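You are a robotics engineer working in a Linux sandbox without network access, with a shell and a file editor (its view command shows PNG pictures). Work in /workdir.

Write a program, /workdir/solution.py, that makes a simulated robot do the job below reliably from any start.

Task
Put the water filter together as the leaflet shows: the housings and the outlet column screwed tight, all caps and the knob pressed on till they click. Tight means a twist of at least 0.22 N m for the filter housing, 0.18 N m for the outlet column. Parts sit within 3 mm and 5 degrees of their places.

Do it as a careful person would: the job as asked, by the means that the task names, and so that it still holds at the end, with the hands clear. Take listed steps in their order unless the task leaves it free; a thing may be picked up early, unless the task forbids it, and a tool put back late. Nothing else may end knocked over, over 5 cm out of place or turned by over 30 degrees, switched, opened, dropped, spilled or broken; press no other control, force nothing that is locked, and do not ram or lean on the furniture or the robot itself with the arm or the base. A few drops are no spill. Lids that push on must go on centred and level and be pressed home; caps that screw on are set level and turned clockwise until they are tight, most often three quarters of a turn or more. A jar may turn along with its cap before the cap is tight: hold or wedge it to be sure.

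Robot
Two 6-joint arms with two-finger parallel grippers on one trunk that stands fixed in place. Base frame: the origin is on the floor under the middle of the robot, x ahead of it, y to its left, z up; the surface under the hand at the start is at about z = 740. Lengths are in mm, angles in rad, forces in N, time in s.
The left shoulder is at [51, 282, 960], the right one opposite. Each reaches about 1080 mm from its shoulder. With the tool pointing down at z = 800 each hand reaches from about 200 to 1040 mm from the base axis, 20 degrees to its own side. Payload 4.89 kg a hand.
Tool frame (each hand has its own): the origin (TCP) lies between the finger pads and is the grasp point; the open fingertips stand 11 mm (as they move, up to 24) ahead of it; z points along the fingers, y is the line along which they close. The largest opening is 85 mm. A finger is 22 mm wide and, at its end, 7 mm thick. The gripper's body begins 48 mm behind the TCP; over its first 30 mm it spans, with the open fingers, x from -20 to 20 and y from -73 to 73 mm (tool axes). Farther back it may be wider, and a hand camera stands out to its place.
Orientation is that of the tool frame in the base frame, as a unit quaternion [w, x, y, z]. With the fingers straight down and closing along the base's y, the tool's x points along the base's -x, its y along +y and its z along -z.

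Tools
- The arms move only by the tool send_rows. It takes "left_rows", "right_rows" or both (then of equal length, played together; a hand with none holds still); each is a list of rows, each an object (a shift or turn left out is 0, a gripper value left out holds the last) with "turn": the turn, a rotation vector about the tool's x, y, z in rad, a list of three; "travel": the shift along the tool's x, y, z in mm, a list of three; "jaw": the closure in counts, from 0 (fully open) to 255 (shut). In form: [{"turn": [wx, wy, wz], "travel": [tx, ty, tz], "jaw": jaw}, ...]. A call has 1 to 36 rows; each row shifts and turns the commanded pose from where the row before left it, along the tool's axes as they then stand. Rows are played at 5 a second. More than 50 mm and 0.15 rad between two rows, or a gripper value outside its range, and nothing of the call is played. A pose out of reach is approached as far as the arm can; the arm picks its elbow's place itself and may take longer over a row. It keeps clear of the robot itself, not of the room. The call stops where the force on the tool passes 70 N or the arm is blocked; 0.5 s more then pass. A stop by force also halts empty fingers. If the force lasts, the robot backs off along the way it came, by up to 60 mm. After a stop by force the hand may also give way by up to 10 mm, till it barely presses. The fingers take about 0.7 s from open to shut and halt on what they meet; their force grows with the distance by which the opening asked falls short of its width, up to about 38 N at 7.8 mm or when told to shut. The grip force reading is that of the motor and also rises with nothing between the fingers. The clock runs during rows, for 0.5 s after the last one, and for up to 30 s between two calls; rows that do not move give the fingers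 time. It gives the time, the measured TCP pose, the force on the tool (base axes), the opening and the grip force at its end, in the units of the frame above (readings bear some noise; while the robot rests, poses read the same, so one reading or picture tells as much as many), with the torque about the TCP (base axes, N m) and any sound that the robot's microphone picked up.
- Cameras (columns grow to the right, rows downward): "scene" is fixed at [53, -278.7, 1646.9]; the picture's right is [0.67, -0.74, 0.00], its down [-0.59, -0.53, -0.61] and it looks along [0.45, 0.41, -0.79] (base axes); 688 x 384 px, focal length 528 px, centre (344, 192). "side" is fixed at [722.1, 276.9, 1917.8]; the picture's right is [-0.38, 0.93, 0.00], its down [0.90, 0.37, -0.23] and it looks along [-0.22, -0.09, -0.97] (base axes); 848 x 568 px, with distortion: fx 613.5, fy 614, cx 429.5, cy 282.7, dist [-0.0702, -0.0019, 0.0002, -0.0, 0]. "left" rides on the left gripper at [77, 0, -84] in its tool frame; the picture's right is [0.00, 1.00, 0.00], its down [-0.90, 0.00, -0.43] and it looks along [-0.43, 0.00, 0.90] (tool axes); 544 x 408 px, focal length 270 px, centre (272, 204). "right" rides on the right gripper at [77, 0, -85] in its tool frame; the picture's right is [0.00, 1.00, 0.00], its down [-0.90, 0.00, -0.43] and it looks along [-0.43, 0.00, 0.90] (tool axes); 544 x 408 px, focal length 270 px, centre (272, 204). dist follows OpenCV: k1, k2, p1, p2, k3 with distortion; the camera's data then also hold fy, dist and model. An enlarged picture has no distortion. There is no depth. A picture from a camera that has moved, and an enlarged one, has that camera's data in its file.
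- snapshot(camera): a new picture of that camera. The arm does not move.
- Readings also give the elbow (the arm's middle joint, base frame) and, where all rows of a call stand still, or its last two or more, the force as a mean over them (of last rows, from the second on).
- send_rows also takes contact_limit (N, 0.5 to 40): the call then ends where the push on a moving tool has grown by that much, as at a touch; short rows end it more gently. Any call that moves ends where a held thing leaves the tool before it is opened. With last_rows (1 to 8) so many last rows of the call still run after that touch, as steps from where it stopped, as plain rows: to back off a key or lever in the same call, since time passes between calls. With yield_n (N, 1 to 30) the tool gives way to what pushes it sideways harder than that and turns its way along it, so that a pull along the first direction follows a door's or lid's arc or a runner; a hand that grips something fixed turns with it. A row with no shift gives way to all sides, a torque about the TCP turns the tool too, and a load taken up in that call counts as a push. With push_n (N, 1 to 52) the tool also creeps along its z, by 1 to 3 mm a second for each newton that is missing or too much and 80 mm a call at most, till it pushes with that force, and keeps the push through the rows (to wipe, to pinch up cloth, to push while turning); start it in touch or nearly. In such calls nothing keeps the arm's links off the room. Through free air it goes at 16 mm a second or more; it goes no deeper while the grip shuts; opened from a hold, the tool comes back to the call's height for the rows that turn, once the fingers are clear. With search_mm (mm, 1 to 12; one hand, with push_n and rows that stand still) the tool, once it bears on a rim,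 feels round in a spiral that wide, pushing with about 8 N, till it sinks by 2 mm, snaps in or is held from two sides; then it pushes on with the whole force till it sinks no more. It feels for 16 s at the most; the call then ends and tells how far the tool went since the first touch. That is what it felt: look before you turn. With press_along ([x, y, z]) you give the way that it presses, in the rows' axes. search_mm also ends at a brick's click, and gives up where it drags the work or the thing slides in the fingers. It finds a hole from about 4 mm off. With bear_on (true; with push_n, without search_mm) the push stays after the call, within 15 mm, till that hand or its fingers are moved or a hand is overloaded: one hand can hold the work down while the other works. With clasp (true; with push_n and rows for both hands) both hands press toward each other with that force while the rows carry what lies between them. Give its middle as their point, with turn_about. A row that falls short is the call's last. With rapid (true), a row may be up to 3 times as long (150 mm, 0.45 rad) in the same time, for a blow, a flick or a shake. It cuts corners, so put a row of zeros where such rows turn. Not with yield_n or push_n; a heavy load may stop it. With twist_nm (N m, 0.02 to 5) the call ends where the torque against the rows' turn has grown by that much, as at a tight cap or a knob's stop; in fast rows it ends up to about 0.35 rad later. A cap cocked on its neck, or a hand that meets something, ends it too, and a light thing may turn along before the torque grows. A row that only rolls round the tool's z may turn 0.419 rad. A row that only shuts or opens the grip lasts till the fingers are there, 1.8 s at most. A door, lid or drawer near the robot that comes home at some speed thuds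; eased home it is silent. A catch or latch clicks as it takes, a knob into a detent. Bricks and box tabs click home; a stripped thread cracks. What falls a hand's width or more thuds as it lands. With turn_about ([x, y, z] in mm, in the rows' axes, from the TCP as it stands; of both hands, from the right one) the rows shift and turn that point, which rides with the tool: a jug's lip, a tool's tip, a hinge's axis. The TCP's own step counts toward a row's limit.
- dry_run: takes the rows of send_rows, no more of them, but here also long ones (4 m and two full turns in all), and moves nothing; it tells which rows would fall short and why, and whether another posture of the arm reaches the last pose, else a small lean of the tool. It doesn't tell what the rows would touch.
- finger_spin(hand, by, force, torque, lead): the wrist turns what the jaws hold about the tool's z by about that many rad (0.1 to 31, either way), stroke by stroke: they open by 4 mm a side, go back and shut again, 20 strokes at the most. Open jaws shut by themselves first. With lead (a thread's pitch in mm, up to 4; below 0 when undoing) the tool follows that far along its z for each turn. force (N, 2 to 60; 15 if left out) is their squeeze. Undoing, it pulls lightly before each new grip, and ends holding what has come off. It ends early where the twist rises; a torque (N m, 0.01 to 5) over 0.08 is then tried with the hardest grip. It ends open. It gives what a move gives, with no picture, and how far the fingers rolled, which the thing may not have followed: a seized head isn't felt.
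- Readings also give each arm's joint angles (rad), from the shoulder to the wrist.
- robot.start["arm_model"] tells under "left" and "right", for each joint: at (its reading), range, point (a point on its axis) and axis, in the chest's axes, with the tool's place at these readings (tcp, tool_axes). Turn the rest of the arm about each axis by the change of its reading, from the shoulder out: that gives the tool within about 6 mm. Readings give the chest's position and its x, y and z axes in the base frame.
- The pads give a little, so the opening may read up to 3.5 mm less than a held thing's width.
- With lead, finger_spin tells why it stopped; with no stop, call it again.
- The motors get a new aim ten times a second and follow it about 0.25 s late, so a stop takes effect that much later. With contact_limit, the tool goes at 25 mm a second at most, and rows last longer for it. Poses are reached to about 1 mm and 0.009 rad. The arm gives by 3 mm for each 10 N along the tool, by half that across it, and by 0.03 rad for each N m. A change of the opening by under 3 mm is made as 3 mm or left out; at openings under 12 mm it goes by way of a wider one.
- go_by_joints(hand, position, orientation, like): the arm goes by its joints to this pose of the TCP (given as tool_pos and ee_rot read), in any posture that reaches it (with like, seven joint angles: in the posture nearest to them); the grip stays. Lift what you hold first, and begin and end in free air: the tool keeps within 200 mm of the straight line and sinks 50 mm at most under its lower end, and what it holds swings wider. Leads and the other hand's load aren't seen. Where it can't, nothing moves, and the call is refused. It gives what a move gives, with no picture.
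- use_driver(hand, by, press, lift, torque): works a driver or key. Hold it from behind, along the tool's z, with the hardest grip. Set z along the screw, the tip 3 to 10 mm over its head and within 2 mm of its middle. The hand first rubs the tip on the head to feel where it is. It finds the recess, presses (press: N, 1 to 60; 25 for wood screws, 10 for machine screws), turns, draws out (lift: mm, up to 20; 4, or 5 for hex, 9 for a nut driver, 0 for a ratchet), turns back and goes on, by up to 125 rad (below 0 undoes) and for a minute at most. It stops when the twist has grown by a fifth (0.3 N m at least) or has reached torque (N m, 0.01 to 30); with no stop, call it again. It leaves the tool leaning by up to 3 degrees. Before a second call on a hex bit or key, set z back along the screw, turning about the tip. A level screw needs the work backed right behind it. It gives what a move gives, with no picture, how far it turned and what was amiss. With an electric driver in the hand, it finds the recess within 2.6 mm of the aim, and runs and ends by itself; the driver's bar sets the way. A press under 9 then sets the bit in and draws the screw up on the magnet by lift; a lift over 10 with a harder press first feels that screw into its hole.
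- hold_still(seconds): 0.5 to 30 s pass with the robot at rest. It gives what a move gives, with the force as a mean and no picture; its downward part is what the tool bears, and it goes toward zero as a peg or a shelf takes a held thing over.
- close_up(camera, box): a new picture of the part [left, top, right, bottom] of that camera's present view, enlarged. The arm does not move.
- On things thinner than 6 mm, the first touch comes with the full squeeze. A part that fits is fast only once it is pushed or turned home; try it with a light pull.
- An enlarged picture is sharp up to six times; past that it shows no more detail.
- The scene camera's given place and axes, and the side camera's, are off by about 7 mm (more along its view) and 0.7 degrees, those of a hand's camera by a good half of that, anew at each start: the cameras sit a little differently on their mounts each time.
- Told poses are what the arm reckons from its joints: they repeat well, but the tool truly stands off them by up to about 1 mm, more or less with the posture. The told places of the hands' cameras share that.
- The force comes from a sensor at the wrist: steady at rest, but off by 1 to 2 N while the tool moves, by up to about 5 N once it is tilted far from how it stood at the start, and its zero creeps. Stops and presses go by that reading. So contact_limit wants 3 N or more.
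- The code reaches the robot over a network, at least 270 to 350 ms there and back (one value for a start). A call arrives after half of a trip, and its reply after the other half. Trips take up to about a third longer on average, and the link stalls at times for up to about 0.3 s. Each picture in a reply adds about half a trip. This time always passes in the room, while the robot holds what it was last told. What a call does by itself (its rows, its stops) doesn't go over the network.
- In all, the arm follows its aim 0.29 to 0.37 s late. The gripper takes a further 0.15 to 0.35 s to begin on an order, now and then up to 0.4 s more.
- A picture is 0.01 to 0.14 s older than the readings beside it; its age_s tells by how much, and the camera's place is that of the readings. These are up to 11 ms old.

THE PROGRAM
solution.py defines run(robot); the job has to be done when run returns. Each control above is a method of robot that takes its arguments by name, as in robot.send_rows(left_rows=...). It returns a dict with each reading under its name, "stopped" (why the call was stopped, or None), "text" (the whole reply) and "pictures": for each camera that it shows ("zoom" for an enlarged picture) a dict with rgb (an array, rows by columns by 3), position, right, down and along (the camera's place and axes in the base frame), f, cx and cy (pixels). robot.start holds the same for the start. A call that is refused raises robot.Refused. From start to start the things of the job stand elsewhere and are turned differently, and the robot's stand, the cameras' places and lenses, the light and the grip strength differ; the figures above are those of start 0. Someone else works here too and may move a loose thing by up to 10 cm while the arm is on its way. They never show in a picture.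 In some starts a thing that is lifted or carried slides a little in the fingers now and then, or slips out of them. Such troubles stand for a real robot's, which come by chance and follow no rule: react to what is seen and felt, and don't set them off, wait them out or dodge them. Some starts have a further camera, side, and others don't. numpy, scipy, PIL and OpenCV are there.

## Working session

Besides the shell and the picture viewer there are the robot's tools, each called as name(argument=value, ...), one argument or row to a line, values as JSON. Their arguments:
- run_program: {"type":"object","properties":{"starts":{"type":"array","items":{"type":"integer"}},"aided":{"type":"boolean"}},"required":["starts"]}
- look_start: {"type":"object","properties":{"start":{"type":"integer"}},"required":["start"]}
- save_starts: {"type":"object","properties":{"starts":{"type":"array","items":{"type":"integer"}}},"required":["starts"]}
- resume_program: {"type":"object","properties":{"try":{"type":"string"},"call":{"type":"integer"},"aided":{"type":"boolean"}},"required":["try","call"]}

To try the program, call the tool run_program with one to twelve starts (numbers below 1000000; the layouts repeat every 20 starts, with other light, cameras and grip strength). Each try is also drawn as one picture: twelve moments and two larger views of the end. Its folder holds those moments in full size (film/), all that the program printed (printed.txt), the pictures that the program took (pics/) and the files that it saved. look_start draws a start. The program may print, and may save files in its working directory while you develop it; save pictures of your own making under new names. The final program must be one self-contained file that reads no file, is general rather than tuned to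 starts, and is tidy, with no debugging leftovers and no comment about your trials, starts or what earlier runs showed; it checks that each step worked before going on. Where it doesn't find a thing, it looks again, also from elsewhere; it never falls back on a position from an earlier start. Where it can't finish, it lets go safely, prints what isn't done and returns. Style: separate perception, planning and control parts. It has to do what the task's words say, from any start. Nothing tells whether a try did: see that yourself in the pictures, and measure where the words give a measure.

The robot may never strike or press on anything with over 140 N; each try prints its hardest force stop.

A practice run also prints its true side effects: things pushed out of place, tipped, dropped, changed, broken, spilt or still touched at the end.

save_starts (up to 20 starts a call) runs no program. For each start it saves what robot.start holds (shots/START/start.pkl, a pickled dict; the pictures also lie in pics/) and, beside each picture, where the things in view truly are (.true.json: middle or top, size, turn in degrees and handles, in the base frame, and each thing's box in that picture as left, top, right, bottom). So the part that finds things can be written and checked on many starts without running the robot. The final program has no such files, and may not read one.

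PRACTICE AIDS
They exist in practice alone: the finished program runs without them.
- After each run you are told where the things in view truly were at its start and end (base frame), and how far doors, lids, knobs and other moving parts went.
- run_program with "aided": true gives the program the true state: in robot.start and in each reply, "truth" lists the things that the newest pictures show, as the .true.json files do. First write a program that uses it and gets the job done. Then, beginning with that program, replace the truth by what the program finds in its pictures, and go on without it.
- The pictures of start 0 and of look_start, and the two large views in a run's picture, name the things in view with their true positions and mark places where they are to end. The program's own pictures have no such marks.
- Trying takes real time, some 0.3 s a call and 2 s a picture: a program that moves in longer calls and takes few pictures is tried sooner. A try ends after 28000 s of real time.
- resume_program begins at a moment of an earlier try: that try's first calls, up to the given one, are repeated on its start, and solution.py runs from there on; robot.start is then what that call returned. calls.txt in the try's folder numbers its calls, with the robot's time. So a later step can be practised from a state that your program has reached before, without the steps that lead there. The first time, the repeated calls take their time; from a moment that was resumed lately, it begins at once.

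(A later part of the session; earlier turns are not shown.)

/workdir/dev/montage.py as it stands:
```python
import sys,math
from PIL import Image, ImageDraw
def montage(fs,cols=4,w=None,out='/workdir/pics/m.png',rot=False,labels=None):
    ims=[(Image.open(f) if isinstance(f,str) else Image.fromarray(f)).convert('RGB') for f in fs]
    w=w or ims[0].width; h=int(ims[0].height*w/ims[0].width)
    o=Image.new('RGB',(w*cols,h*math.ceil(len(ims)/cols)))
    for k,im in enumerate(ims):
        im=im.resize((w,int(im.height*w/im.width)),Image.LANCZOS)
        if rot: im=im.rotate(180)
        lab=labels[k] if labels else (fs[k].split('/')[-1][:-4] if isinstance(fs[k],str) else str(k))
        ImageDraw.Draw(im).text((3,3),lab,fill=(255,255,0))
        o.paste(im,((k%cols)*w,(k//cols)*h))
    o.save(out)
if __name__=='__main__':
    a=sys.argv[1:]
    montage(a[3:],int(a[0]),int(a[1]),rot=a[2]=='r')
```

```bash
cd /workdir && sed -n 218,275p src/50_job.py; cat src/40_control.py
```

```text
    def sight_seated(self, arm, step):
        """The fit of the step's part on its guide."""
        seat = seat_pose(self.scene.base, step, step.seat)
        self.hover_over(arm, step, seat_pose(self.scene.base, step, step.rest))
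        return fit_seated(arm.look(*close_view(Part(step.kind, seat))), step.kind, seat, self.scene.things())

    def sight_guide(self, arm, step):
        """The base's pose as the guide of this step shows it; None if the guide is not where it was."""
        base, stack = self.scene.base, self.scene.assembly(step.x)
        view = arm.look(seat_pose(base, step, step.entry).p, 2 * step.guide.radius + 50)
        others = placed([piece for piece in self.scene.assembly() if all(piece is not own for own in stack)], base)
        whole, guide = fit_guide(view, base, stack, step.guide, others + arm.carried.pieces)
        if not self.accepts(whole) or flat_distance(whole.pose.p, base.p) > 5:
            return None
        self.scene.base = Pose(at_height(whole.pose.p, TABLE_Z), base.R)
        return Pose(at_height(guide.p, TABLE_Z), base.R)

    def find_base(self):
        """Looks for the base round where it was."""
        near, views = self.scene.base.p, []
        allowed = np.linalg.norm(GRID - at_height(near, TABLE_Z), axis=2) < 220
        for offsets in (((40, 90), (40, -90)), ((-90, 0), (140, 0))):
            views += self.look_round([near + (dx, dy, 0) for dx, dy in offsets])
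            fit = Survey(views, self.tone).base(allowed, self.scene.assembly()) if views else None
            if fit is not None and fit.support >= LEAST_SUPPORT:
                self.scene.base = Pose(at_height(fit.pose.p, TABLE_Z), fit.pose.R)
                return
        raise Setback("the filter's base is not to be seen")

    # ---- handling ----

    @staticmethod
    def grips(arm):
        return -4.5 < arm.opening - grip_width(*arm.load) < 3

    def roll_out(self, arm, nudge):
        """Rolls a part out of a tight place, each stroke ending before its top leaves the fingertips."""
        part, thought, rolled = nudge.part, nudge.part.middle, 0.0
        self.travel(arm, nudge.start.shifted(UP * RAISE), 50.0)
        self.sight(arm, part)
        arm.set_opening(0.0)
        start = nudge.start.shifted(nudge.way * (nudge.way @ (part.middle - thought)) + UP * 8)
        while rolled < ROLL:
            overlap = min(nudge.overlap + rolled, FINGER_WIDTH - 2)
            arm.move(start.shifted(nudge.way * (nudge.overlap + rolled - overlap)), 15.0)
            if not arm.lower(12.0, 4.0, 2.0):
                break
            stroke = min(overlap - 1, ROLL - rolled + 0.1)
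            arm.move(arm.aim.shifted(nudge.way * 2 * stroke), 3.0)
            arm.rise(8.0)
            rolled += stroke
        arm.rise(RAISE)
        self.scene.loose.remove(part)
        self.last_seen[part.kind] = part.middle + nudge.way * rolled

    def take(self, arm, transfer):
        """Picks the part up; tells False if it stands so far from where it was thought that a new plan is needed."""
        part, kind, rise = transfer.part, transfer.part.kind, approach_rise(transfer.part)


# ======================================================================================
# Control: one arm
# ======================================================================================

MOST_ROWS = 36
STILL = {"travel": [0.0, 0.0, 0.0]}


class Setback(Exception):
    """Something went otherwise than planned; the step can be tried again."""


class Slip(Setback):
    """The held part has left the fingers."""


class Arm:
    """Moves one hand. aim is the pose last commanded, pose the one measured.

    load is (kind, hold), the hold being the part's pose in the tool's frame; grasp is the hold as it was taken.
    """

    def __init__(self, robot, hand):
        self.robot, self.hand = robot, hand
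        self.correction, self.load, self.grasp, self.heard = Pose(np.zeros(3)), None, None, ""
        self.note(robot.start)
        self.aim, self.asked_opening = self.pose, self.opening

    def note(self, reply):
        w, x, y, z = reply[f"{self.hand}_ee_rot"]
        self.pose = Pose(np.array(reply[f"{self.hand}_tool_pos"], float), Rotation.from_quat([x, y, z, w]).as_matrix())
        self.opening, self.stopped = reply[f"{self.hand}_opening"], reply["stopped"]
        self.heard += str(reply.get("heard") or "")

    def jaw(self, opening):
        self.asked_opening = opening
        return round(255 * (1 - min(opening, FULL_OPENING) / FULL_OPENING))

    def play(self, rows, **options):
        for first in range(0, len(rows), MOST_ROWS):
            self.note(self.robot.send_rows(**{f"{self.hand}_rows": rows[first:first + MOST_ROWS]}, **options))
            if self.load and "left the tool" in (self.stopped or ""):
                kind, self.load, self.aim = self.load[0], None, self.pose
                raise Slip(f"the {kind.name} has slipped out")
            if self.stopped:
                break

    def follow(self, legs, opening=None, **options):
        """Goes along lists of poses, pausing between them; tells whether it got to the end."""
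        rows = []
        for leg in legs:
            if np.linalg.norm(leg[-1].p - self.aim.p) < 0.02 and np.allclose(leg[-1].R, self.aim.R, atol=2e-4):
                continue
            rows += [STILL] * bool(rows)
            for pose in leg:
                change, self.aim = self.aim.inverse() @ pose, pose
                rows.append({"travel": change.p.tolist(), "turn": turn_of(change.R).tolist()})
        if opening is not None and opening != self.asked_opening:
            rows = [dict((rows or [STILL])[0], jaw=self.jaw(opening))] + rows[1:]
        if not rows:
            return True
        self.play(rows, **options)
        error = self.aim.inverse() @ self.pose
        apart, twisted = np.linalg.norm(error.p), np.linalg.norm(turn_of(error.R))
        if self.stopped or apart > 2.5 or twisted > 0.03:
            self.aim = self.pose
        return not self.stopped and apart < 22 and twisted < 0.1

    def move(self, goal, pace=30.0):
        if not self.follow([sweep(self.aim, goal, step=pace)]):
            raise Setback(f"the {self.hand} arm was held up: {self.stopped or 'it fell short'}")

    def rise(self, by, pace=20.0):
        self.move(self.aim.shifted(UP * by), pace)

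    def lower(self, by, limit=7.0, pace=3.0):
        """Goes down gently until something is touched; tells whether that happened."""
        return not self.follow([sweep(self.aim, self.aim.shifted(-UP * by), step=pace)], contact_limit=limit)

    def settle(self, goal, within, point=np.zeros(3), within_height=1.5):
        """Corrects the aim until a point of the tool's frame stands over where it does at the goal."""
        for _ in range(5):
            error, twist = goal.to_world(point) - self.pose.to_world(point), turn_of(goal.R @ self.pose.R.T)
            if math.hypot(*error[:2]) < within and abs(error[2]) < within_height and np.linalg.norm(twist) < 0.015:
                break
            gain = 0.7 if np.linalg.norm(error) < 1.5 else 1.0
            rotation = turn(0.8 * twist * (np.linalg.norm(twist) >= 0.012)) @ self.aim.R
            self.move(Pose(self.aim.to_world(point) + gain * error - rotation @ point, rotation))

    def push(self, force, seconds, shift=np.zeros(3), **options):
        """Pushes straight down with that force, while it shifts by so much."""
        count = round(5 * seconds)
        rows = [{"travel": (shift @ self.aim.R / count).tolist()}] * count
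        self.play(rows, push_n=force, press_along=(-self.aim.R[2]).tolist(), **options)
        self.aim = self.pose

    def set_opening(self, opening):
        """Moves the fingers and waits for them, also where a soft part that gives way ends the call early."""
        self.play([{"jaw": self.jaw(opening)}])
        for _ in range(2):
            if self.stopped:
                self.aim = self.pose
                self.play([STILL] * 3)

    def spin(self, by, lead, torque):
        """Screws in what the fingers are round; tells whether the twist rose to the torque."""
        self.note(self.robot.finger_spin(hand=self.hand, by=by, force=25, torque=torque, lead=lead))
        self.aim, self.asked_opening = self.pose, self.opening
        return "twist" in (self.stopped or "")

    def look(self, point=None, size=None):
        """A view from the hand's camera: the whole of it, or enlarged to size mm round a point."""
        if point is None:
            picture = self.robot.snapshot(camera=self.hand)["pictures"][self.hand]
        else:
            q = (self.pose @ CAMERA @ self.correction).to_local(point)
            half = PICTURE_SIZE / 2 * np.clip(LENS_F * size / q[2] / PICTURE_SIZE[1], 0.17, 1.0)
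            middle = np.clip(PICTURE_SIZE / 2 + LENS_F * q[:2] / q[2], half, PICTURE_SIZE - half)
            box = np.r_[middle - half, middle + half].tolist()
            picture = self.robot.close_up(camera=self.hand, box=box)["pictures"]["zoom"]
        in_view = placed(hand_model(self.opening + 1)[:7], self.pose)
        if point is None and self.load:
            in_view += self.carried.pieces
        return View(picture, self.hand, self.correction, in_view)

    @property
    def latched(self):
        """Whether the part last taken has been heard to snap on, and not to pop off since."""
        return self.heard.rfind("snap") > self.heard.rfind("pop")

    @property
    def carried(self):
        kind, hold = self.load
        return Part(kind, self.pose @ hold)
```

```bash
cd /workdir && cp -r src /tmp/src_044 && cp solution.py /tmp/solution_044.py
```

```text
(no output)
```

run_program(
  starts=[110,111,112,113,114,115,116,117,118,119,120,121],
  aided=false,
)

```text
start 110: the program ran to its end; ended at 1493 s after 533 calls; force stops 0; side effects: none; picture: runs/044_start110/film.png
truly, at the start (base frame, mm): filter base middle [526.0, 249.0, 764.0], turned -99.0 degrees; housing seal middle [365.0, 305.0, 758.0], turned -93.0 degrees; riser pipe middle [439.0, -27.0, 798.0], turned -93.0 degrees; sediment cartridge middle [641.0, 530.0, 776.0], turned 169.0 degrees; housing seal middle [361.0, 217.0, 758.0], turned -93.0 degrees; riser pipe middle [484.0, -29.0, 798.0], turned -93.0 degrees; carbon cartridge middle [309.0, 396.0, 776.0], turned -169.0 degrees; housing seal middle [356.0, 129.0, 758.0], turned -93.0 degrees; riser pipe middle [529.0, -31.0, 798.0], turned -93.0 degrees; resin cartridge middle [414.0,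 693.0, 776.0], turned -72.0 degrees; outlet washer middle [353.0, 63.0, 758.0], turned -93.0 degrees; filter spout middle [477.0, -97.0, 760.0], turned -100.0 degrees; retainer cap middle [334.0, -31.0, 748.0], turned 96.0 degrees; filter housing middle [292.0, 565.0, 769.0], turned -86.0 degrees; retainer cap middle [725.0, -114.0, 748.0], turned -101.0 degrees; filter housing middle [469.0, 533.0, 769.0], turned -55.0 degrees
truly, at the end (base frame, mm): filter base middle [526.0, 250.0, 764.0], turned -99.0 degrees; housing seal middle [515.0, 179.0, 774.0], turned -25.0 degrees; riser pipe middle [515.0, 179.0, 824.0], turned -80.0 degrees; sediment cartridge middle [541.0, 348.0, 825.0], turned 152.0 degrees; housing seal middle [529.0, 264.0, 774.0], turned -6.0 degrees; riser pipe middle [529.0, 264.0, 824.0], turned -64.0 degrees; carbon cartridge middle [528.0, 264.0, 825.0], turned 173.0 degrees; housing seal middle [542.0, 349.0, 774.0], turned 10.0 degrees; riser pipe middle [542.0, 349.0, 824.0], turned -48.0 degrees; resin cartridge middle [515.0, 180.0, 825.0], turned -162.0 degrees; outlet washer middle [504.0, 107.0, 774.0], turned 40.0 degrees; filter spout middle [465.0, 113.0, 912.0], turned -99.0 degrees; retainer cap middle [542.0, 349.0, 870.0], turned 160.0 degrees; filter housing middle [515.0, 179.0, 834.0], turned 27.0 degrees; retainer cap middle [515.0, 179.0, 870.0], turned -71.0 degrees; filter housing middle [542.0, 349.0, 834.0], turned -132.0 degrees
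Trying again: the housing has slipped out.
The filter is put together.

start 111: the program ran to its end; ended at 1696 s after 570 calls; force stops 0; side effects: none; picture: runs/044_start111/film.png
truly, at the start (base frame, mm): filter base middle [449.0, 197.0, 764.0], turned 91.0 degrees; housing seal middle [338.0, 272.0, 758.0], turned -97.0 degrees; riser pipe middle [462.0, -123.0, 798.0], turned -86.0 degrees; sediment cartridge middle [446.0, 451.0, 776.0], turned -148.0 degrees; housing seal middle [327.0, 185.0, 758.0], turned -97.0 degrees; riser pipe middle [507.0, -121.0, 798.0], turned -86.0 degrees; carbon cartridge middle [224.0, 190.0, 776.0], turned 7.0 degrees; housing seal middle [316.0, 98.0, 758.0], turned -97.0 degrees; riser pipe middle [552.0, -118.0, 798.0], turned -86.0 degrees; resin cartridge middle [542.0, 334.0, 776.0], turned 7.0 degrees; outlet washer middle [307.0, 31.0, 758.0], turned -97.0 degrees; filter spout middle [304.0, -126.0, 760.0], turned 31.0 degrees; retainer cap middle [333.0, -274.0, 748.0], turned -80.0 degrees; filter housing middle [284.0, 407.0, 769.0], turned -13.0 degrees; retainer cap middle [510.0, -235.0, 748.0], turned 159.0 degrees; filter housing middle [282.0, 549.0, 769.0], turned -138.0 degrees
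truly, at the end (base frame, mm): filter base middle [449.0, 196.0, 764.0], turned 91.0 degrees; housing seal middle [448.0, 269.0, 774.0], turned -63.0 degrees; riser pipe middle [450.0, 96.0, 824.0], turned -70.0 degrees; sediment cartridge middle [451.0, 96.0, 825.0], turned 152.0 degrees; housing seal middle [450.0, 96.0, 774.0], turned -113.0 degrees; riser pipe middle [449.0, 183.0, 824.0], turned -58.0 degrees; carbon cartridge middle [449.0, 183.0, 825.0], turned 22.0 degrees; housing seal middle [448.0, 182.0, 774.0], turned -112.0 degrees; riser pipe middle [448.0, 268.0, 824.0], turned -51.0 degrees; resin cartridge middle [448.0, 269.0, 825.0], turned 8.0 degrees; outlet washer middle [447.0, 341.0, 774.0], turned -65.0 degrees; filter spout middle [486.0, 341.0, 912.0], turned 91.0 degrees; retainer cap middle [448.0, 268.0, 870.0], turned 57.0 degrees; filter housing middle [450.0, 96.0, 834.0], turned -161.0 degrees; retainer cap middle [450.0, 96.0, 870.0], turned 176.0 degrees; filter housing middle [448.0, 268.0, 834.0], turned -142.0 degrees
Trying again: the housing has slipped out.
The filter is put together.

start 112: the program ran to its end; ended at 1483 s after 544 calls; force stops 0; side effects: none; picture: runs/044_start112/film.png
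truly, at the start (base frame, mm): filter base middle [595.0, 281.0, 764.0], turned -96.0 degrees; housing seal middle [403.0, 338.0, 758.0], turned -90.0 degrees; riser pipe middle [467.0, -96.0, 798.0], turned -53.0 degrees; sediment cartridge middle [327.0, 389.0, 776.0], turned -77.0 degrees; housing seal middle [403.0, 250.0, 758.0], turned -90.0 degrees; riser pipe middle [503.0, -69.0, 798.0], turned -53.0 degrees; carbon cartridge middle [327.0, 580.0, 776.0], turned -83.0 degrees; housing seal middle [403.0, 162.0, 758.0], turned -90.0 degrees; riser pipe middle [539.0, -42.0, 798.0], turned -53.0 degrees; resin cartridge middle [322.0, 469.0, 776.0], turned -147.0 degrees; outlet washer middle [403.0, 95.0, 758.0], turned -90.0 degrees; filter spout middle [390.0, -197.0, 760.0], turned -79.0 degrees; retainer cap middle [350.0, -17.0, 748.0], turned -145.0 degrees; filter housing middle [442.0, 664.0, 769.0], turned -153.0 degrees; retainer cap middle [659.0, -157.0, 748.0], turned -178.0 degrees; filter housing middle [574.0, 558.0, 769.0], turned -96.0 degrees
truly, at the end (base frame, mm): filter base middle [595.0, 280.0, 764.0], turned -96.0 degrees; housing seal middle [596.0, 294.0, 774.0], turned -105.0 degrees; riser pipe middle [606.0, 379.0, 824.0], turned 3.0 degrees; sediment cartridge middle [606.0, 380.0, 825.0], turned -92.0 degrees; housing seal middle [606.0, 380.0, 774.0], turned -81.0 degrees; riser pipe middle [597.0, 294.0, 824.0], turned -7.0 degrees; carbon cartridge middle [596.0, 294.0, 825.0], turned -142.0 degrees; housing seal middle [587.0, 208.0, 774.0], turned -75.0 degrees; riser pipe middle [587.0, 209.0, 824.0], turned -39.0 degrees; resin cartridge middle [588.0, 209.0, 825.0], turned 151.0 degrees; outlet washer middle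 [579.0, 135.0, 774.0], turned 45.0 degrees; filter spout middle [540.0, 140.0, 912.0], turned -97.0 degrees; retainer cap middle [606.0, 379.0, 870.0], turned -89.0 degrees; filter housing middle [587.0, 208.0, 834.0], turned -41.0 degrees; retainer cap middle [597.0, 294.0, 870.0], turned -148.0 degrees; filter housing middle [606.0, 379.0, 834.0], turned -47.0 degrees
Trying again: the fingers missed the retainer cap.
The filter is put together.

start 113: the program ran to its end; ended at 1492 s after 550 calls; force stops 0; side effects: none; picture: runs/044_start113/film.png
truly, at the start (base frame, mm): filter base middle [462.0, 242.0, 764.0], turned -80.0 degrees; housing seal middle [309.0, 323.0, 758.0], turned -88.0 degrees; riser pipe middle [406.0, 9.0, 798.0], turned -99.0 degrees; sediment cartridge middle [214.0, 282.0, 776.0], turned 120.0 degrees; housing seal middle [312.0, 235.0, 758.0], turned -88.0 degrees; riser pipe middle [451.0, 2.0, 798.0], turned -99.0 degrees; carbon cartridge middle [231.0, 352.0, 776.0], turned 10.0 degrees; housing seal middle [314.0, 147.0, 758.0], turned -88.0 degrees; riser pipe middle [495.0, -5.0, 798.0], turned -99.0 degrees; resin cartridge middle [263.0, 466.0, 776.0], turned 78.0 degrees; outlet washer middle [316.0, 80.0, 758.0], turned -88.0 degrees; filter spout middle [366.0, -154.0, 760.0], turned -167.0 degrees; retainer cap middle [252.0, -64.0, 748.0], turned -137.0 degrees; filter housing middle [235.0, 575.0, 769.0], turned -22.0 degrees; retainer cap middle [310.0, -48.0, 748.0], turned -179.0 degrees; filter housing middle [381.0, 599.0, 769.0], turned -164.0 degrees
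truly, at the end (base frame, mm): filter base middle [462.0, 242.0, 764.0], turned -80.0 degrees; housing seal middle [473.0, 170.0, 774.0], turned -13.0 degrees; riser pipe middle [474.0, 171.0, 824.0], turned -83.0 degrees; sediment cartridge middle [445.0, 340.0, 825.0], turned 179.0 degrees; housing seal middle [459.0, 256.0, 774.0], turned -121.0 degrees; riser pipe middle [459.0, 255.0, 824.0], turned -69.0 degrees; carbon cartridge middle [459.0, 255.0, 825.0], turned 26.0 degrees; housing seal middle [445.0, 341.0, 774.0], turned -58.0 degrees; riser pipe middle [445.0, 340.0, 824.0], turned -64.0 degrees; resin cartridge middle [474.0, 171.0, 825.0], turned 32.0 degrees; outlet washer middle [486.0, 99.0, 774.0], turned 75.0 degrees; filter spout middle [448.0, 92.0, 912.0], turned -80.0 degrees; retainer cap middle [474.0, 171.0, 870.0], turned -90.0 degrees; filter housing middle [474.0, 171.0, 834.0], turned -129.0 degrees; retainer cap middle [459.0, 255.0, 870.0], turned -148.0 degrees; filter housing middle [459.0, 255.0, 834.0], turned -139.0 degrees
Trying again: the seal has slipped out.
The filter is put together.

start 114: the program ran to its end; ended at 1539 s after 561 calls; force stops 0; side effects: none; picture: runs/044_start114/film.png
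truly, at the start (base frame, mm): filter base middle [436.0, 108.0, 764.0], turned -90.0 degrees; housing seal middle [303.0, 238.0, 758.0], turned -90.0 degrees; riser pipe middle [530.0, -106.0, 798.0], turned -69.0 degrees; sediment cartridge middle [452.0, 359.0, 776.0], turned -18.0 degrees; housing seal middle [303.0, 150.0, 758.0], turned -90.0 degrees; riser pipe middle [572.0, -90.0, 798.0], turned -69.0 degrees; carbon cartridge middle [446.0, 440.0, 776.0], turned -49.0 degrees; housing seal middle [303.0, 62.0, 758.0], turned -90.0 degrees; riser pipe middle [614.0, -74.0, 798.0], turned -69.0 degrees; resin cartridge middle [373.0, 391.0, 776.0], turned -82.0 degrees; outlet washer middle [303.0, -5.0, 758.0], turned -90.0 degrees; filter spout middle [286.0, -192.0, 760.0], turned -158.0 degrees; retainer cap middle [535.0, -246.0, 748.0], turned -50.0 degrees; filter housing middle [227.0, 421.0, 769.0], turned 45.0 degrees; retainer cap middle [284.0, -285.0, 748.0], turned 11.0 degrees; filter housing middle [263.0, 329.0, 769.0], turned 5.0 degrees
truly, at the end (base frame, mm): filter base middle [434.0, 110.0, 764.0], turned -90.0 degrees; housing seal middle [434.0, 38.0, 774.0], turned -43.0 degrees; riser pipe middle [434.0, 38.0, 824.0], turned -69.0 degrees; sediment cartridge middle [435.0, 210.0, 825.0], turned -48.0 degrees; housing seal middle [435.0, 210.0, 774.0], turned -74.0 degrees; riser pipe middle [434.0, 124.0, 824.0], turned -64.0 degrees; carbon cartridge middle [435.0, 124.0, 825.0], turned -94.0 degrees; housing seal middle [434.0, 124.0, 774.0], turned -72.0 degrees; riser pipe middle [435.0, 210.0, 824.0], turned -79.0 degrees; resin cartridge middle [434.0, 39.0, 825.0], turned -127.0 degrees; outlet washer middle [433.0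, -34.0, 774.0], turned 62.0 degrees; filter spout middle [394.0, -35.0, 912.0], turned -91.0 degrees; retainer cap middle [435.0, 210.0, 870.0], turned -18.0 degrees; filter housing middle [434.0, 124.0, 834.0], turned -146.0 degrees; retainer cap middle [434.0, 38.0, 870.0], turned -16.0 degrees; filter housing middle [435.0, 210.0, 834.0], turned -155.0 degrees
Trying again: the riser pipe has slipped out.
The filter is put together.

start 115: the program ran to its end; ended at 1405 s after 513 calls; force stops 0; side effects: none; picture: runs/044_start115/film.png
truly, at the start (base frame, mm): filter base middle [521.0, 164.0, 764.0], turned -89.0 degrees; housing seal middle [312.0, 260.0, 758.0], turned -91.0 degrees; riser pipe middle [459.0, -79.0, 798.0], turned -94.0 degrees; sediment cartridge middle [425.0, 402.0, 776.0], turned -20.0 degrees; housing seal middle [310.0, 172.0, 758.0], turned -91.0 degrees; riser pipe middle [504.0, -82.0, 798.0], turned -94.0 degrees; carbon cartridge middle [529.0, 583.0, 776.0], turned -34.0 degrees; housing seal middle [308.0, 84.0, 758.0], turned -91.0 degrees; riser pipe middle [548.0, -84.0, 798.0], turned -94.0 degrees; resin cartridge middle [695.0, 591.0, 776.0], turned 74.0 degrees; outlet washer middle [306.0, 17.0, 758.0], turned -91.0 degrees; filter spout middle [661.0, -235.0, 760.0], turned 69.0 degrees; retainer cap middle [388.0, -91.0, 748.0], turned -9.0 degrees; filter housing middle [542.0, 473.0, 769.0], turned -167.0 degrees; retainer cap middle [270.0, -56.0, 748.0], turned -90.0 degrees; retainer cap middle [621.0, -115.0, 748.0], turned 96.0 degrees
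truly, at the end (base frame, mm): filter base middle [520.0, 165.0, 764.0], turned -89.0 degrees; housing seal middle [520.0, 93.0, 774.0], turned -29.0 degrees; riser pipe middle [519.0, 179.0, 824.0], turned -64.0 degrees; sediment cartridge middle [519.0, 264.0, 825.0], turned -35.0 degrees; housing seal middle [518.0, 265.0, 774.0], turned -74.0 degrees; riser pipe middle [521.0, 93.0, 824.0], turned -79.0 degrees; carbon cartridge middle [519.0, 178.0, 825.0], turned -4.0 degrees; housing seal middle [519.0, 179.0, 774.0], turned -73.0 degrees; riser pipe middle [519.0, 265.0, 824.0], turned -64.0 degrees; resin cartridge middle [521.0, 93.0, 825.0], turned 120.0 degrees; outlet washer middle [521.0, 20.0, 774.0], turned 62.0 degrees; filter spout middle [482.0, 19.0, 912.0], turned -90.0 degrees; retainer cap middle [519.0, 265.0, 870.0], turned 35.0 degrees; filter housing middle [518.0, 265.0, 834.0], turned -27.0 degrees; retainer cap middle [521.0, 93.0, 870.0], turned -60.0 degrees; filter housing middle [520.0, 93.0, 834.0], turned -176.0 degrees
The filter is put together.

start 116: the program ran to its end; ended at 1428 s after 519 calls; force stops 0; side effects: none; picture: runs/044_start116/film.png
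truly, at the start (base frame, mm): filter base middle [622.0, 203.0, 764.0], turned -101.0 degrees; housing seal middle [456.0, 312.0, 758.0], turned -88.0 degrees; riser pipe middle [599.0, -32.0, 798.0], turned -97.0 degrees; sediment cartridge middle [631.0, 669.0, 776.0], turned -176.0 degrees; housing seal middle [458.0, 224.0, 758.0], turned -88.0 degrees; riser pipe middle [643.0, -37.0, 798.0], turned -97.0 degrees; carbon cartridge middle [492.0, 633.0, 776.0], turned 117.0 degrees; housing seal middle [460.0, 136.0, 758.0], turned -88.0 degrees; riser pipe middle [688.0, -42.0, 798.0], turned -97.0 degrees; resin cartridge middle [361.0, 282.0, 776.0], turned 166.0 degrees; outlet washer middle [462.0, 69.0, 758.0], turned -88.0 degrees; filter spout middle [528.0, -144.0, 760.0], turned 17.0 degrees; retainer cap middle [474.0, -22.0, 748.0], turned -115.0 degrees; filter housing middle [493.0, 534.0, 769.0], turned 153.0 degrees; retainer cap middle [381.0, -86.0, 748.0], turned 30.0 degrees; filter housing middle [356.0, 510.0, 768.0], turned -24.0 degrees
truly, at the end (base frame, mm): filter base middle [621.0, 203.0, 764.0], turned -101.0 degrees; housing seal middle [640.0, 301.0, 774.0], turned -87.0 degrees; riser pipe middle [640.0, 301.0, 824.0], turned -67.0 degrees; sediment cartridge middle [640.0, 301.0, 825.0], turned -116.0 degrees; housing seal middle [624.0, 216.0, 774.0], turned -87.0 degrees; riser pipe middle [624.0, 216.0, 824.0], turned -64.0 degrees; carbon cartridge middle [625.0, 216.0, 825.0], turned 74.0 degrees; housing seal middle [608.0, 132.0, 774.0], turned -88.0 degrees; riser pipe middle [608.0, 132.0, 824.0], turned -83.0 degrees; resin cartridge middle [609.0, 132.0, 825.0], turned 151.0 degrees; outlet washer middle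 [595.0, 60.0, 774.0], turned 46.0 degrees; filter spout middle [557.0, 68.0, 912.0], turned -101.0 degrees; retainer cap middle [624.0, 216.0, 870.0], turned -84.0 degrees; filter housing middle [624.0, 216.0, 834.0], turned -26.0 degrees; retainer cap middle [640.0, 301.0, 870.0], turned 75.0 degrees; filter housing middle [608.0, 132.0, 834.0], turned -156.0 degrees
The filter is put together.

start 117: the program ran to its end; ended at 1549 s after 589 calls; force stops 0; side effects: none; picture: runs/044_start117/film.png
truly, at the start (base frame, mm): filter base middle [464.0, 168.0, 764.0], turned -87.0 degrees; housing seal middle [301.0, 257.0, 758.0], turned -88.0 degrees; riser pipe middle [402.0, -62.0, 798.0], turned -88.0 degrees; sediment cartridge middle [403.0, 430.0, 776.0], turned -135.0 degrees; housing seal middle [305.0, 169.0, 758.0], turned -88.0 degrees; riser pipe middle [447.0, -61.0, 798.0], turned -88.0 degrees; carbon cartridge middle [302.0, 496.0, 776.0], turned -113.0 degrees; housing seal middle [309.0, 81.0, 758.0], turned -88.0 degrees; riser pipe middle [492.0, -59.0, 798.0], turned -88.0 degrees; resin cartridge middle [482.0, 444.0, 776.0], turned 61.0 degrees; outlet washer middle [312.0, 14.0, 758.0], turned -88.0 degrees; filter spout middle [321.0, -106.0, 760.0], turned 20.0 degrees; retainer cap middle [521.0, -198.0, 748.0], turned -98.0 degrees; filter housing middle [373.0, 598.0, 769.0], turned 136.0 degrees; retainer cap middle [416.0, -211.0, 748.0], turned -91.0 degrees; filter housing middle [560.0, 602.0, 769.0], turned -162.0 degrees
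truly, at the end (base frame, mm): filter base middle [465.0, 167.0, 764.0], turned -87.0 degrees; housing seal middle [469.0, 96.0, 774.0], turned -15.0 degrees; riser pipe middle [461.0, 267.0, 824.0], turned -45.0 degrees; sediment cartridge middle [461.0, 267.0, 825.0], turned -165.0 degrees; housing seal middle [461.0, 267.0, 774.0], turned -78.0 degrees; riser pipe middle [469.0, 95.0, 824.0], turned -79.0 degrees; carbon cartridge middle [465.0, 181.0, 825.0], turned -174.0 degrees; housing seal middle [465.0, 181.0, 774.0], turned -71.0 degrees; riser pipe middle [465.0, 181.0, 824.0], turned -72.0 degrees; resin cartridge middle [468.0, 95.0, 825.0], turned 15.0 degrees; outlet washer middle [472.0, 24.0, 774.0], turned 60.0 degrees; filter spout middle [433.0, 21.0, 912.0], turned -87.0 degrees; retainer cap middle [461.0, 267.0, 870.0], turned -52.0 degrees; filter housing middle [465.0, 181.0, 834.0], turned -155.0 degrees; retainer cap middle [465.0, 181.0, 870.0], turned -60.0 degrees; filter housing middle [469.0, 96.0, 834.0], turned -57.0 degrees
Trying again: the housing has slipped out.
Trying again: the housing has slipped out.
The filter is put together.

start 118: the program ran to its end; ended at 1559 s after 558 calls; force stops 0; side effects: none; picture: runs/044_start118/film.png
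truly, at the start (base frame, mm): filter base middle [597.0, 94.0, 764.0], turned -88.0 degrees; housing seal middle [442.0, 168.0, 758.0], turned -86.0 degrees; riser pipe middle [558.0, -135.0, 798.0], turned -90.0 degrees; sediment cartridge middle [528.0, 325.0, 776.0], turned -96.0 degrees; housing seal middle [447.0, 80.0, 758.0], turned -86.0 degrees; riser pipe middle [603.0, -135.0, 798.0], turned -90.0 degrees; carbon cartridge middle [600.0, 337.0, 776.0], turned -91.0 degrees; housing seal middle [452.0, -7.0, 758.0], turned -86.0 degrees; riser pipe middle [648.0, -135.0, 798.0], turned -90.0 degrees; resin cartridge middle [651.0, 596.0, 776.0], turned 133.0 degrees; outlet washer middle [457.0, -74.0, 758.0], turned -86.0 degrees; filter spout middle [597.0, -194.0, 760.0], turned -91.0 degrees; retainer cap middle [690.0, 109.0, 748.0], turned 1.0 degrees; filter housing middle [379.0, 444.0, 769.0], turned 152.0 degrees; retainer cap middle [370.0, 77.0, 748.0], turned -87.0 degrees; filter housing middle [490.0, 462.0, 769.0], turned 91.0 degrees
truly, at the end (base frame, mm): filter base middle [596.0, 94.0, 764.0], turned -88.0 degrees; housing seal middle [593.0, 194.0, 774.0], turned -69.0 degrees; riser pipe middle [599.0, 22.0, 824.0], turned -74.0 degrees; sediment cartridge middle [593.0, 194.0, 825.0], turned -111.0 degrees; housing seal middle [600.0, 23.0, 774.0], turned -87.0 degrees; riser pipe middle [596.0, 108.0, 824.0], turned -75.0 degrees; carbon cartridge middle [597.0, 108.0, 825.0], turned -107.0 degrees; housing seal middle [596.0, 108.0, 774.0], turned -72.0 degrees; riser pipe middle [593.0, 194.0, 824.0], turned -76.0 degrees; resin cartridge middle [599.0, 22.0, 825.0], turned 44.0 degrees; outlet washer middle [602.0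, -50.0, 774.0], turned 62.0 degrees; filter spout middle [563.0, -52.0, 912.0], turned -87.0 degrees; retainer cap middle [599.0, 22.0, 870.0], turned 1.0 degrees; filter housing middle [599.0, 22.0, 834.0], turned 179.0 degrees; retainer cap middle [593.0, 194.0, 870.0], turned -73.0 degrees; filter housing middle [596.0, 108.0, 834.0], turned 162.0 degrees
The filter is put together.

start 119: the program ran to its end; ended at 1463 s after 537 calls; force stops 0; side effects: none; picture: runs/044_start119/film.png
truly, at the start (base frame, mm): filter base middle [538.0, 196.0, 764.0], turned -85.0 degrees; housing seal middle [418.0, 313.0, 758.0], turned -91.0 degrees; riser pipe middle [497.0, -54.0, 798.0], turned -93.0 degrees; sediment cartridge middle [323.0, 320.0, 776.0], turned -153.0 degrees; housing seal middle [417.0, 225.0, 758.0], turned -91.0 degrees; riser pipe middle [542.0, -57.0, 798.0], turned -93.0 degrees; carbon cartridge middle [615.0, 653.0, 776.0], turned 134.0 degrees; housing seal middle [416.0, 137.0, 758.0], turned -91.0 degrees; riser pipe middle [587.0, -59.0, 798.0], turned -93.0 degrees; resin cartridge middle [462.0, 552.0, 776.0], turned 6.0 degrees; outlet washer middle [415.0, 70.0, 758.0], turned -91.0 degrees; filter spout middle [609.0, -163.0, 760.0], turned -7.0 degrees; retainer cap middle [416.0, -207.0, 748.0], turned 126.0 degrees; filter housing middle [357.0, 583.0, 769.0], turned 149.0 degrees; retainer cap middle [368.0, 1.0, 748.0], turned 72.0 degrees; filter housing middle [505.0, 471.0, 769.0], turned -178.0 degrees
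truly, at the end (base frame, mm): filter base middle [537.0, 197.0, 764.0], turned -85.0 degrees; housing seal middle [528.0, 297.0, 774.0], turned -107.0 degrees; riser pipe middle [543.0, 125.0, 824.0], turned -74.0 degrees; sediment cartridge middle [529.0, 297.0, 825.0], turned -168.0 degrees; housing seal middle [544.0, 125.0, 774.0], turned -105.0 degrees; riser pipe middle [536.0, 211.0, 824.0], turned -78.0 degrees; carbon cartridge middle [537.0, 211.0, 825.0], turned -166.0 degrees; housing seal middle [536.0, 211.0, 774.0], turned -76.0 degrees; riser pipe middle [528.0, 296.0, 824.0], turned -62.0 degrees; resin cartridge middle [543.0, 125.0, 825.0], turned -55.0 degrees; outlet washer middle [549.0, 53.0, 774.0], turned 59.0 degrees; filter spout middle [511.0, 49.0, 912.0], turned -86.0 degrees; retainer cap middle [543.0, 125.0, 870.0], turned -160.0 degrees; filter housing middle [543.0, 125.0, 834.0], turned -158.0 degrees; retainer cap middle [536.0, 211.0, 870.0], turned 118.0 degrees; filter housing middle [528.0, 296.0, 834.0], turned -174.0 degrees
Trying again: the resin cartridge is not where it was.
Trying again: the left arm did not get there: the way is barred.
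The filter is put together.

start 120: the program ran to its end; ended at 1429 s after 524 calls; force stops 0; side effects: none; picture: runs/044_start120/film.png
truly, at the start (base frame, mm): filter base middle [601.0, 201.0, 764.0], turned -93.0 degrees; housing seal middle [423.0, 315.0, 758.0], turned -91.0 degrees; riser pipe middle [580.0, -19.0, 798.0], turned -97.0 degrees; sediment cartridge middle [500.0, 402.0, 776.0], turned -151.0 degrees; housing seal middle [422.0, 227.0, 758.0], turned -91.0 degrees; riser pipe middle [625.0, -25.0, 798.0], turned -97.0 degrees; carbon cartridge middle [377.0, 402.0, 776.0], turned -26.0 degrees; housing seal middle [421.0, 139.0, 758.0], turned -91.0 degrees; riser pipe middle [669.0, -30.0, 798.0], turned -97.0 degrees; resin cartridge middle [655.0, 647.0, 776.0], turned 54.0 degrees; outlet washer middle [421.0, 72.0, 758.0], turned -91.0 degrees; filter spout middle [836.0, -128.0, 760.0], turned 60.0 degrees; retainer cap middle [695.0, 91.0, 748.0], turned -136.0 degrees; filter housing middle [408.0, 516.0, 769.0], turned -53.0 degrees; retainer cap middle [484.0, -5.0, 748.0], turned 131.0 degrees; filter housing middle [563.0, 621.0, 769.0], turned -74.0 degrees
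truly, at the end (base frame, mm): filter base middle [601.0, 200.0, 764.0], turned -93.0 degrees; housing seal middle [606.0, 299.0, 774.0], turned -93.0 degrees; riser pipe middle [606.0, 300.0, 824.0], turned -69.0 degrees; sediment cartridge middle [606.0, 299.0, 825.0], turned -166.0 degrees; housing seal middle [602.0, 214.0, 774.0], turned -91.0 degrees; riser pipe middle [602.0, 214.0, 824.0], turned -67.0 degrees; carbon cartridge middle [603.0, 213.0, 825.0], turned -42.0 degrees; housing seal middle [598.0, 128.0, 774.0], turned -91.0 degrees; riser pipe middle [598.0, 128.0, 824.0], turned -76.0 degrees; resin cartridge middle [598.0, 129.0, 825.0], turned -51.0 degrees; outlet washer middle [594.0, 56.0, 774.0], turned 58.0 degrees; filter spout middle [556.0, 57.0, 912.0], turned -92.0 degrees; retainer cap middle [598.0, 128.0, 870.0], turned -165.0 degrees; filter housing middle [602.0, 214.0, 834.0], turned -148.0 degrees; retainer cap middle [606.0, 300.0, 870.0], turned 160.0 degrees; filter housing middle [598.0, 128.0, 834.0], turned 160.0 degrees
The filter is put together.

start 121: the program ran to its end; ended at 1388 s after 603 calls; force stops 0; side effects: none; picture: runs/044_start121/film.png
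truly, at the start (base frame, mm): filter base middle [582.0, 200.0, 764.0], turned -86.0 degrees; housing seal middle [440.0, 261.0, 758.0], turned -103.0 degrees; riser pipe middle [526.0, -22.0, 798.0], turned -100.0 degrees; sediment cartridge middle [324.0, 415.0, 776.0], turned -108.0 degrees; housing seal middle [420.0, 175.0, 758.0], turned -103.0 degrees; riser pipe middle [571.0, -29.0, 798.0], turned -100.0 degrees; carbon cartridge middle [662.0, 631.0, 776.0], turned 62.0 degrees; housing seal middle [400.0, 90.0, 758.0], turned -103.0 degrees; riser pipe middle [615.0, -36.0, 798.0], turned -100.0 degrees; resin cartridge middle [470.0, 656.0, 776.0], turned -80.0 degrees; outlet washer middle [384.0, 24.0, 758.0], turned -103.0 degrees; filter spout middle [526.0, -95.0, 760.0], turned -86.0 degrees; retainer cap middle [648.0, -226.0, 748.0], turned 49.0 degrees; filter housing middle [539.0, 482.0, 769.0], turned 102.0 degrees; retainer cap middle [764.0, -119.0, 748.0], turned 106.0 degrees; filter housing middle [422.0, 430.0, 769.0], turned 13.0 degrees
truly, at the end (base frame, mm): filter base middle [582.0, 200.0, 764.0], turned -86.0 degrees; housing seal middle [575.0, 300.0, 774.0], turned -105.0 degrees; riser pipe middle [582.0, 214.0, 824.0], turned -80.0 degrees; sediment cartridge middle [576.0, 299.0, 825.0], turned -137.0 degrees; housing seal middle [580.0, 214.0, 774.0], turned -88.0 degrees; riser pipe middle [575.0, 300.0, 824.0], turned -70.0 degrees; carbon cartridge middle [582.0, 214.0, 825.0], turned 91.0 degrees; housing seal middle [587.0, 128.0, 774.0], turned -90.0 degrees; riser pipe middle [586.0, 128.0, 824.0], turned -85.0 degrees; resin cartridge middle [513.0, 397.0, 759.0], turned 138.0 degrees; outlet washer middle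 [384.0, 25.0, 758.0], turned -103.0 degrees; filter spout middle [526.0, -95.0, 760.0], turned -86.0 degrees; retainer cap middle [648.0, -226.0, 748.0], turned 49.0 degrees; filter housing middle [589.0, 493.0, 769.0], turned 13.0 degrees; retainer cap middle [764.0, -119.0, 748.0], turned 106.0 degrees; filter housing middle [416.0, 410.0, 768.0], turned -70.0 degrees
Trying again: the inlet cap is not where it was.
Trying again: the resin cartridge has slipped out.
Stopped: the resin cartridge could not be fitted. Not fitted: resin cartridge, retainer cap, retainer cap, retainer cap, housing, housing, housing, outlet washer, outlet column, spout, knob.
```

```bash
cd /workdir && ls runs/044_start121 runs/044_start121/film && ls runs/044_start121/pics | wc -l && python3 dev/montage.py 4 480 n $(for s in 110 111 112 113 114 115 116 117 118 119 120 121; do ls runs/044_start$s/film/11_* | head -1; done)
```

```text
runs/044_start121:
calls.txt
film
film.png
pics
printed.txt
solution.py

runs/044_start121/film:
00_0s.png
01_41s.png
02_94s.png
03_150s.png
04_208s.png
05_296s.png
06_472s.png
07_664s.png
08_874s.png
09_1023s.png
10_1199s.png
11_1388s.png
386
```

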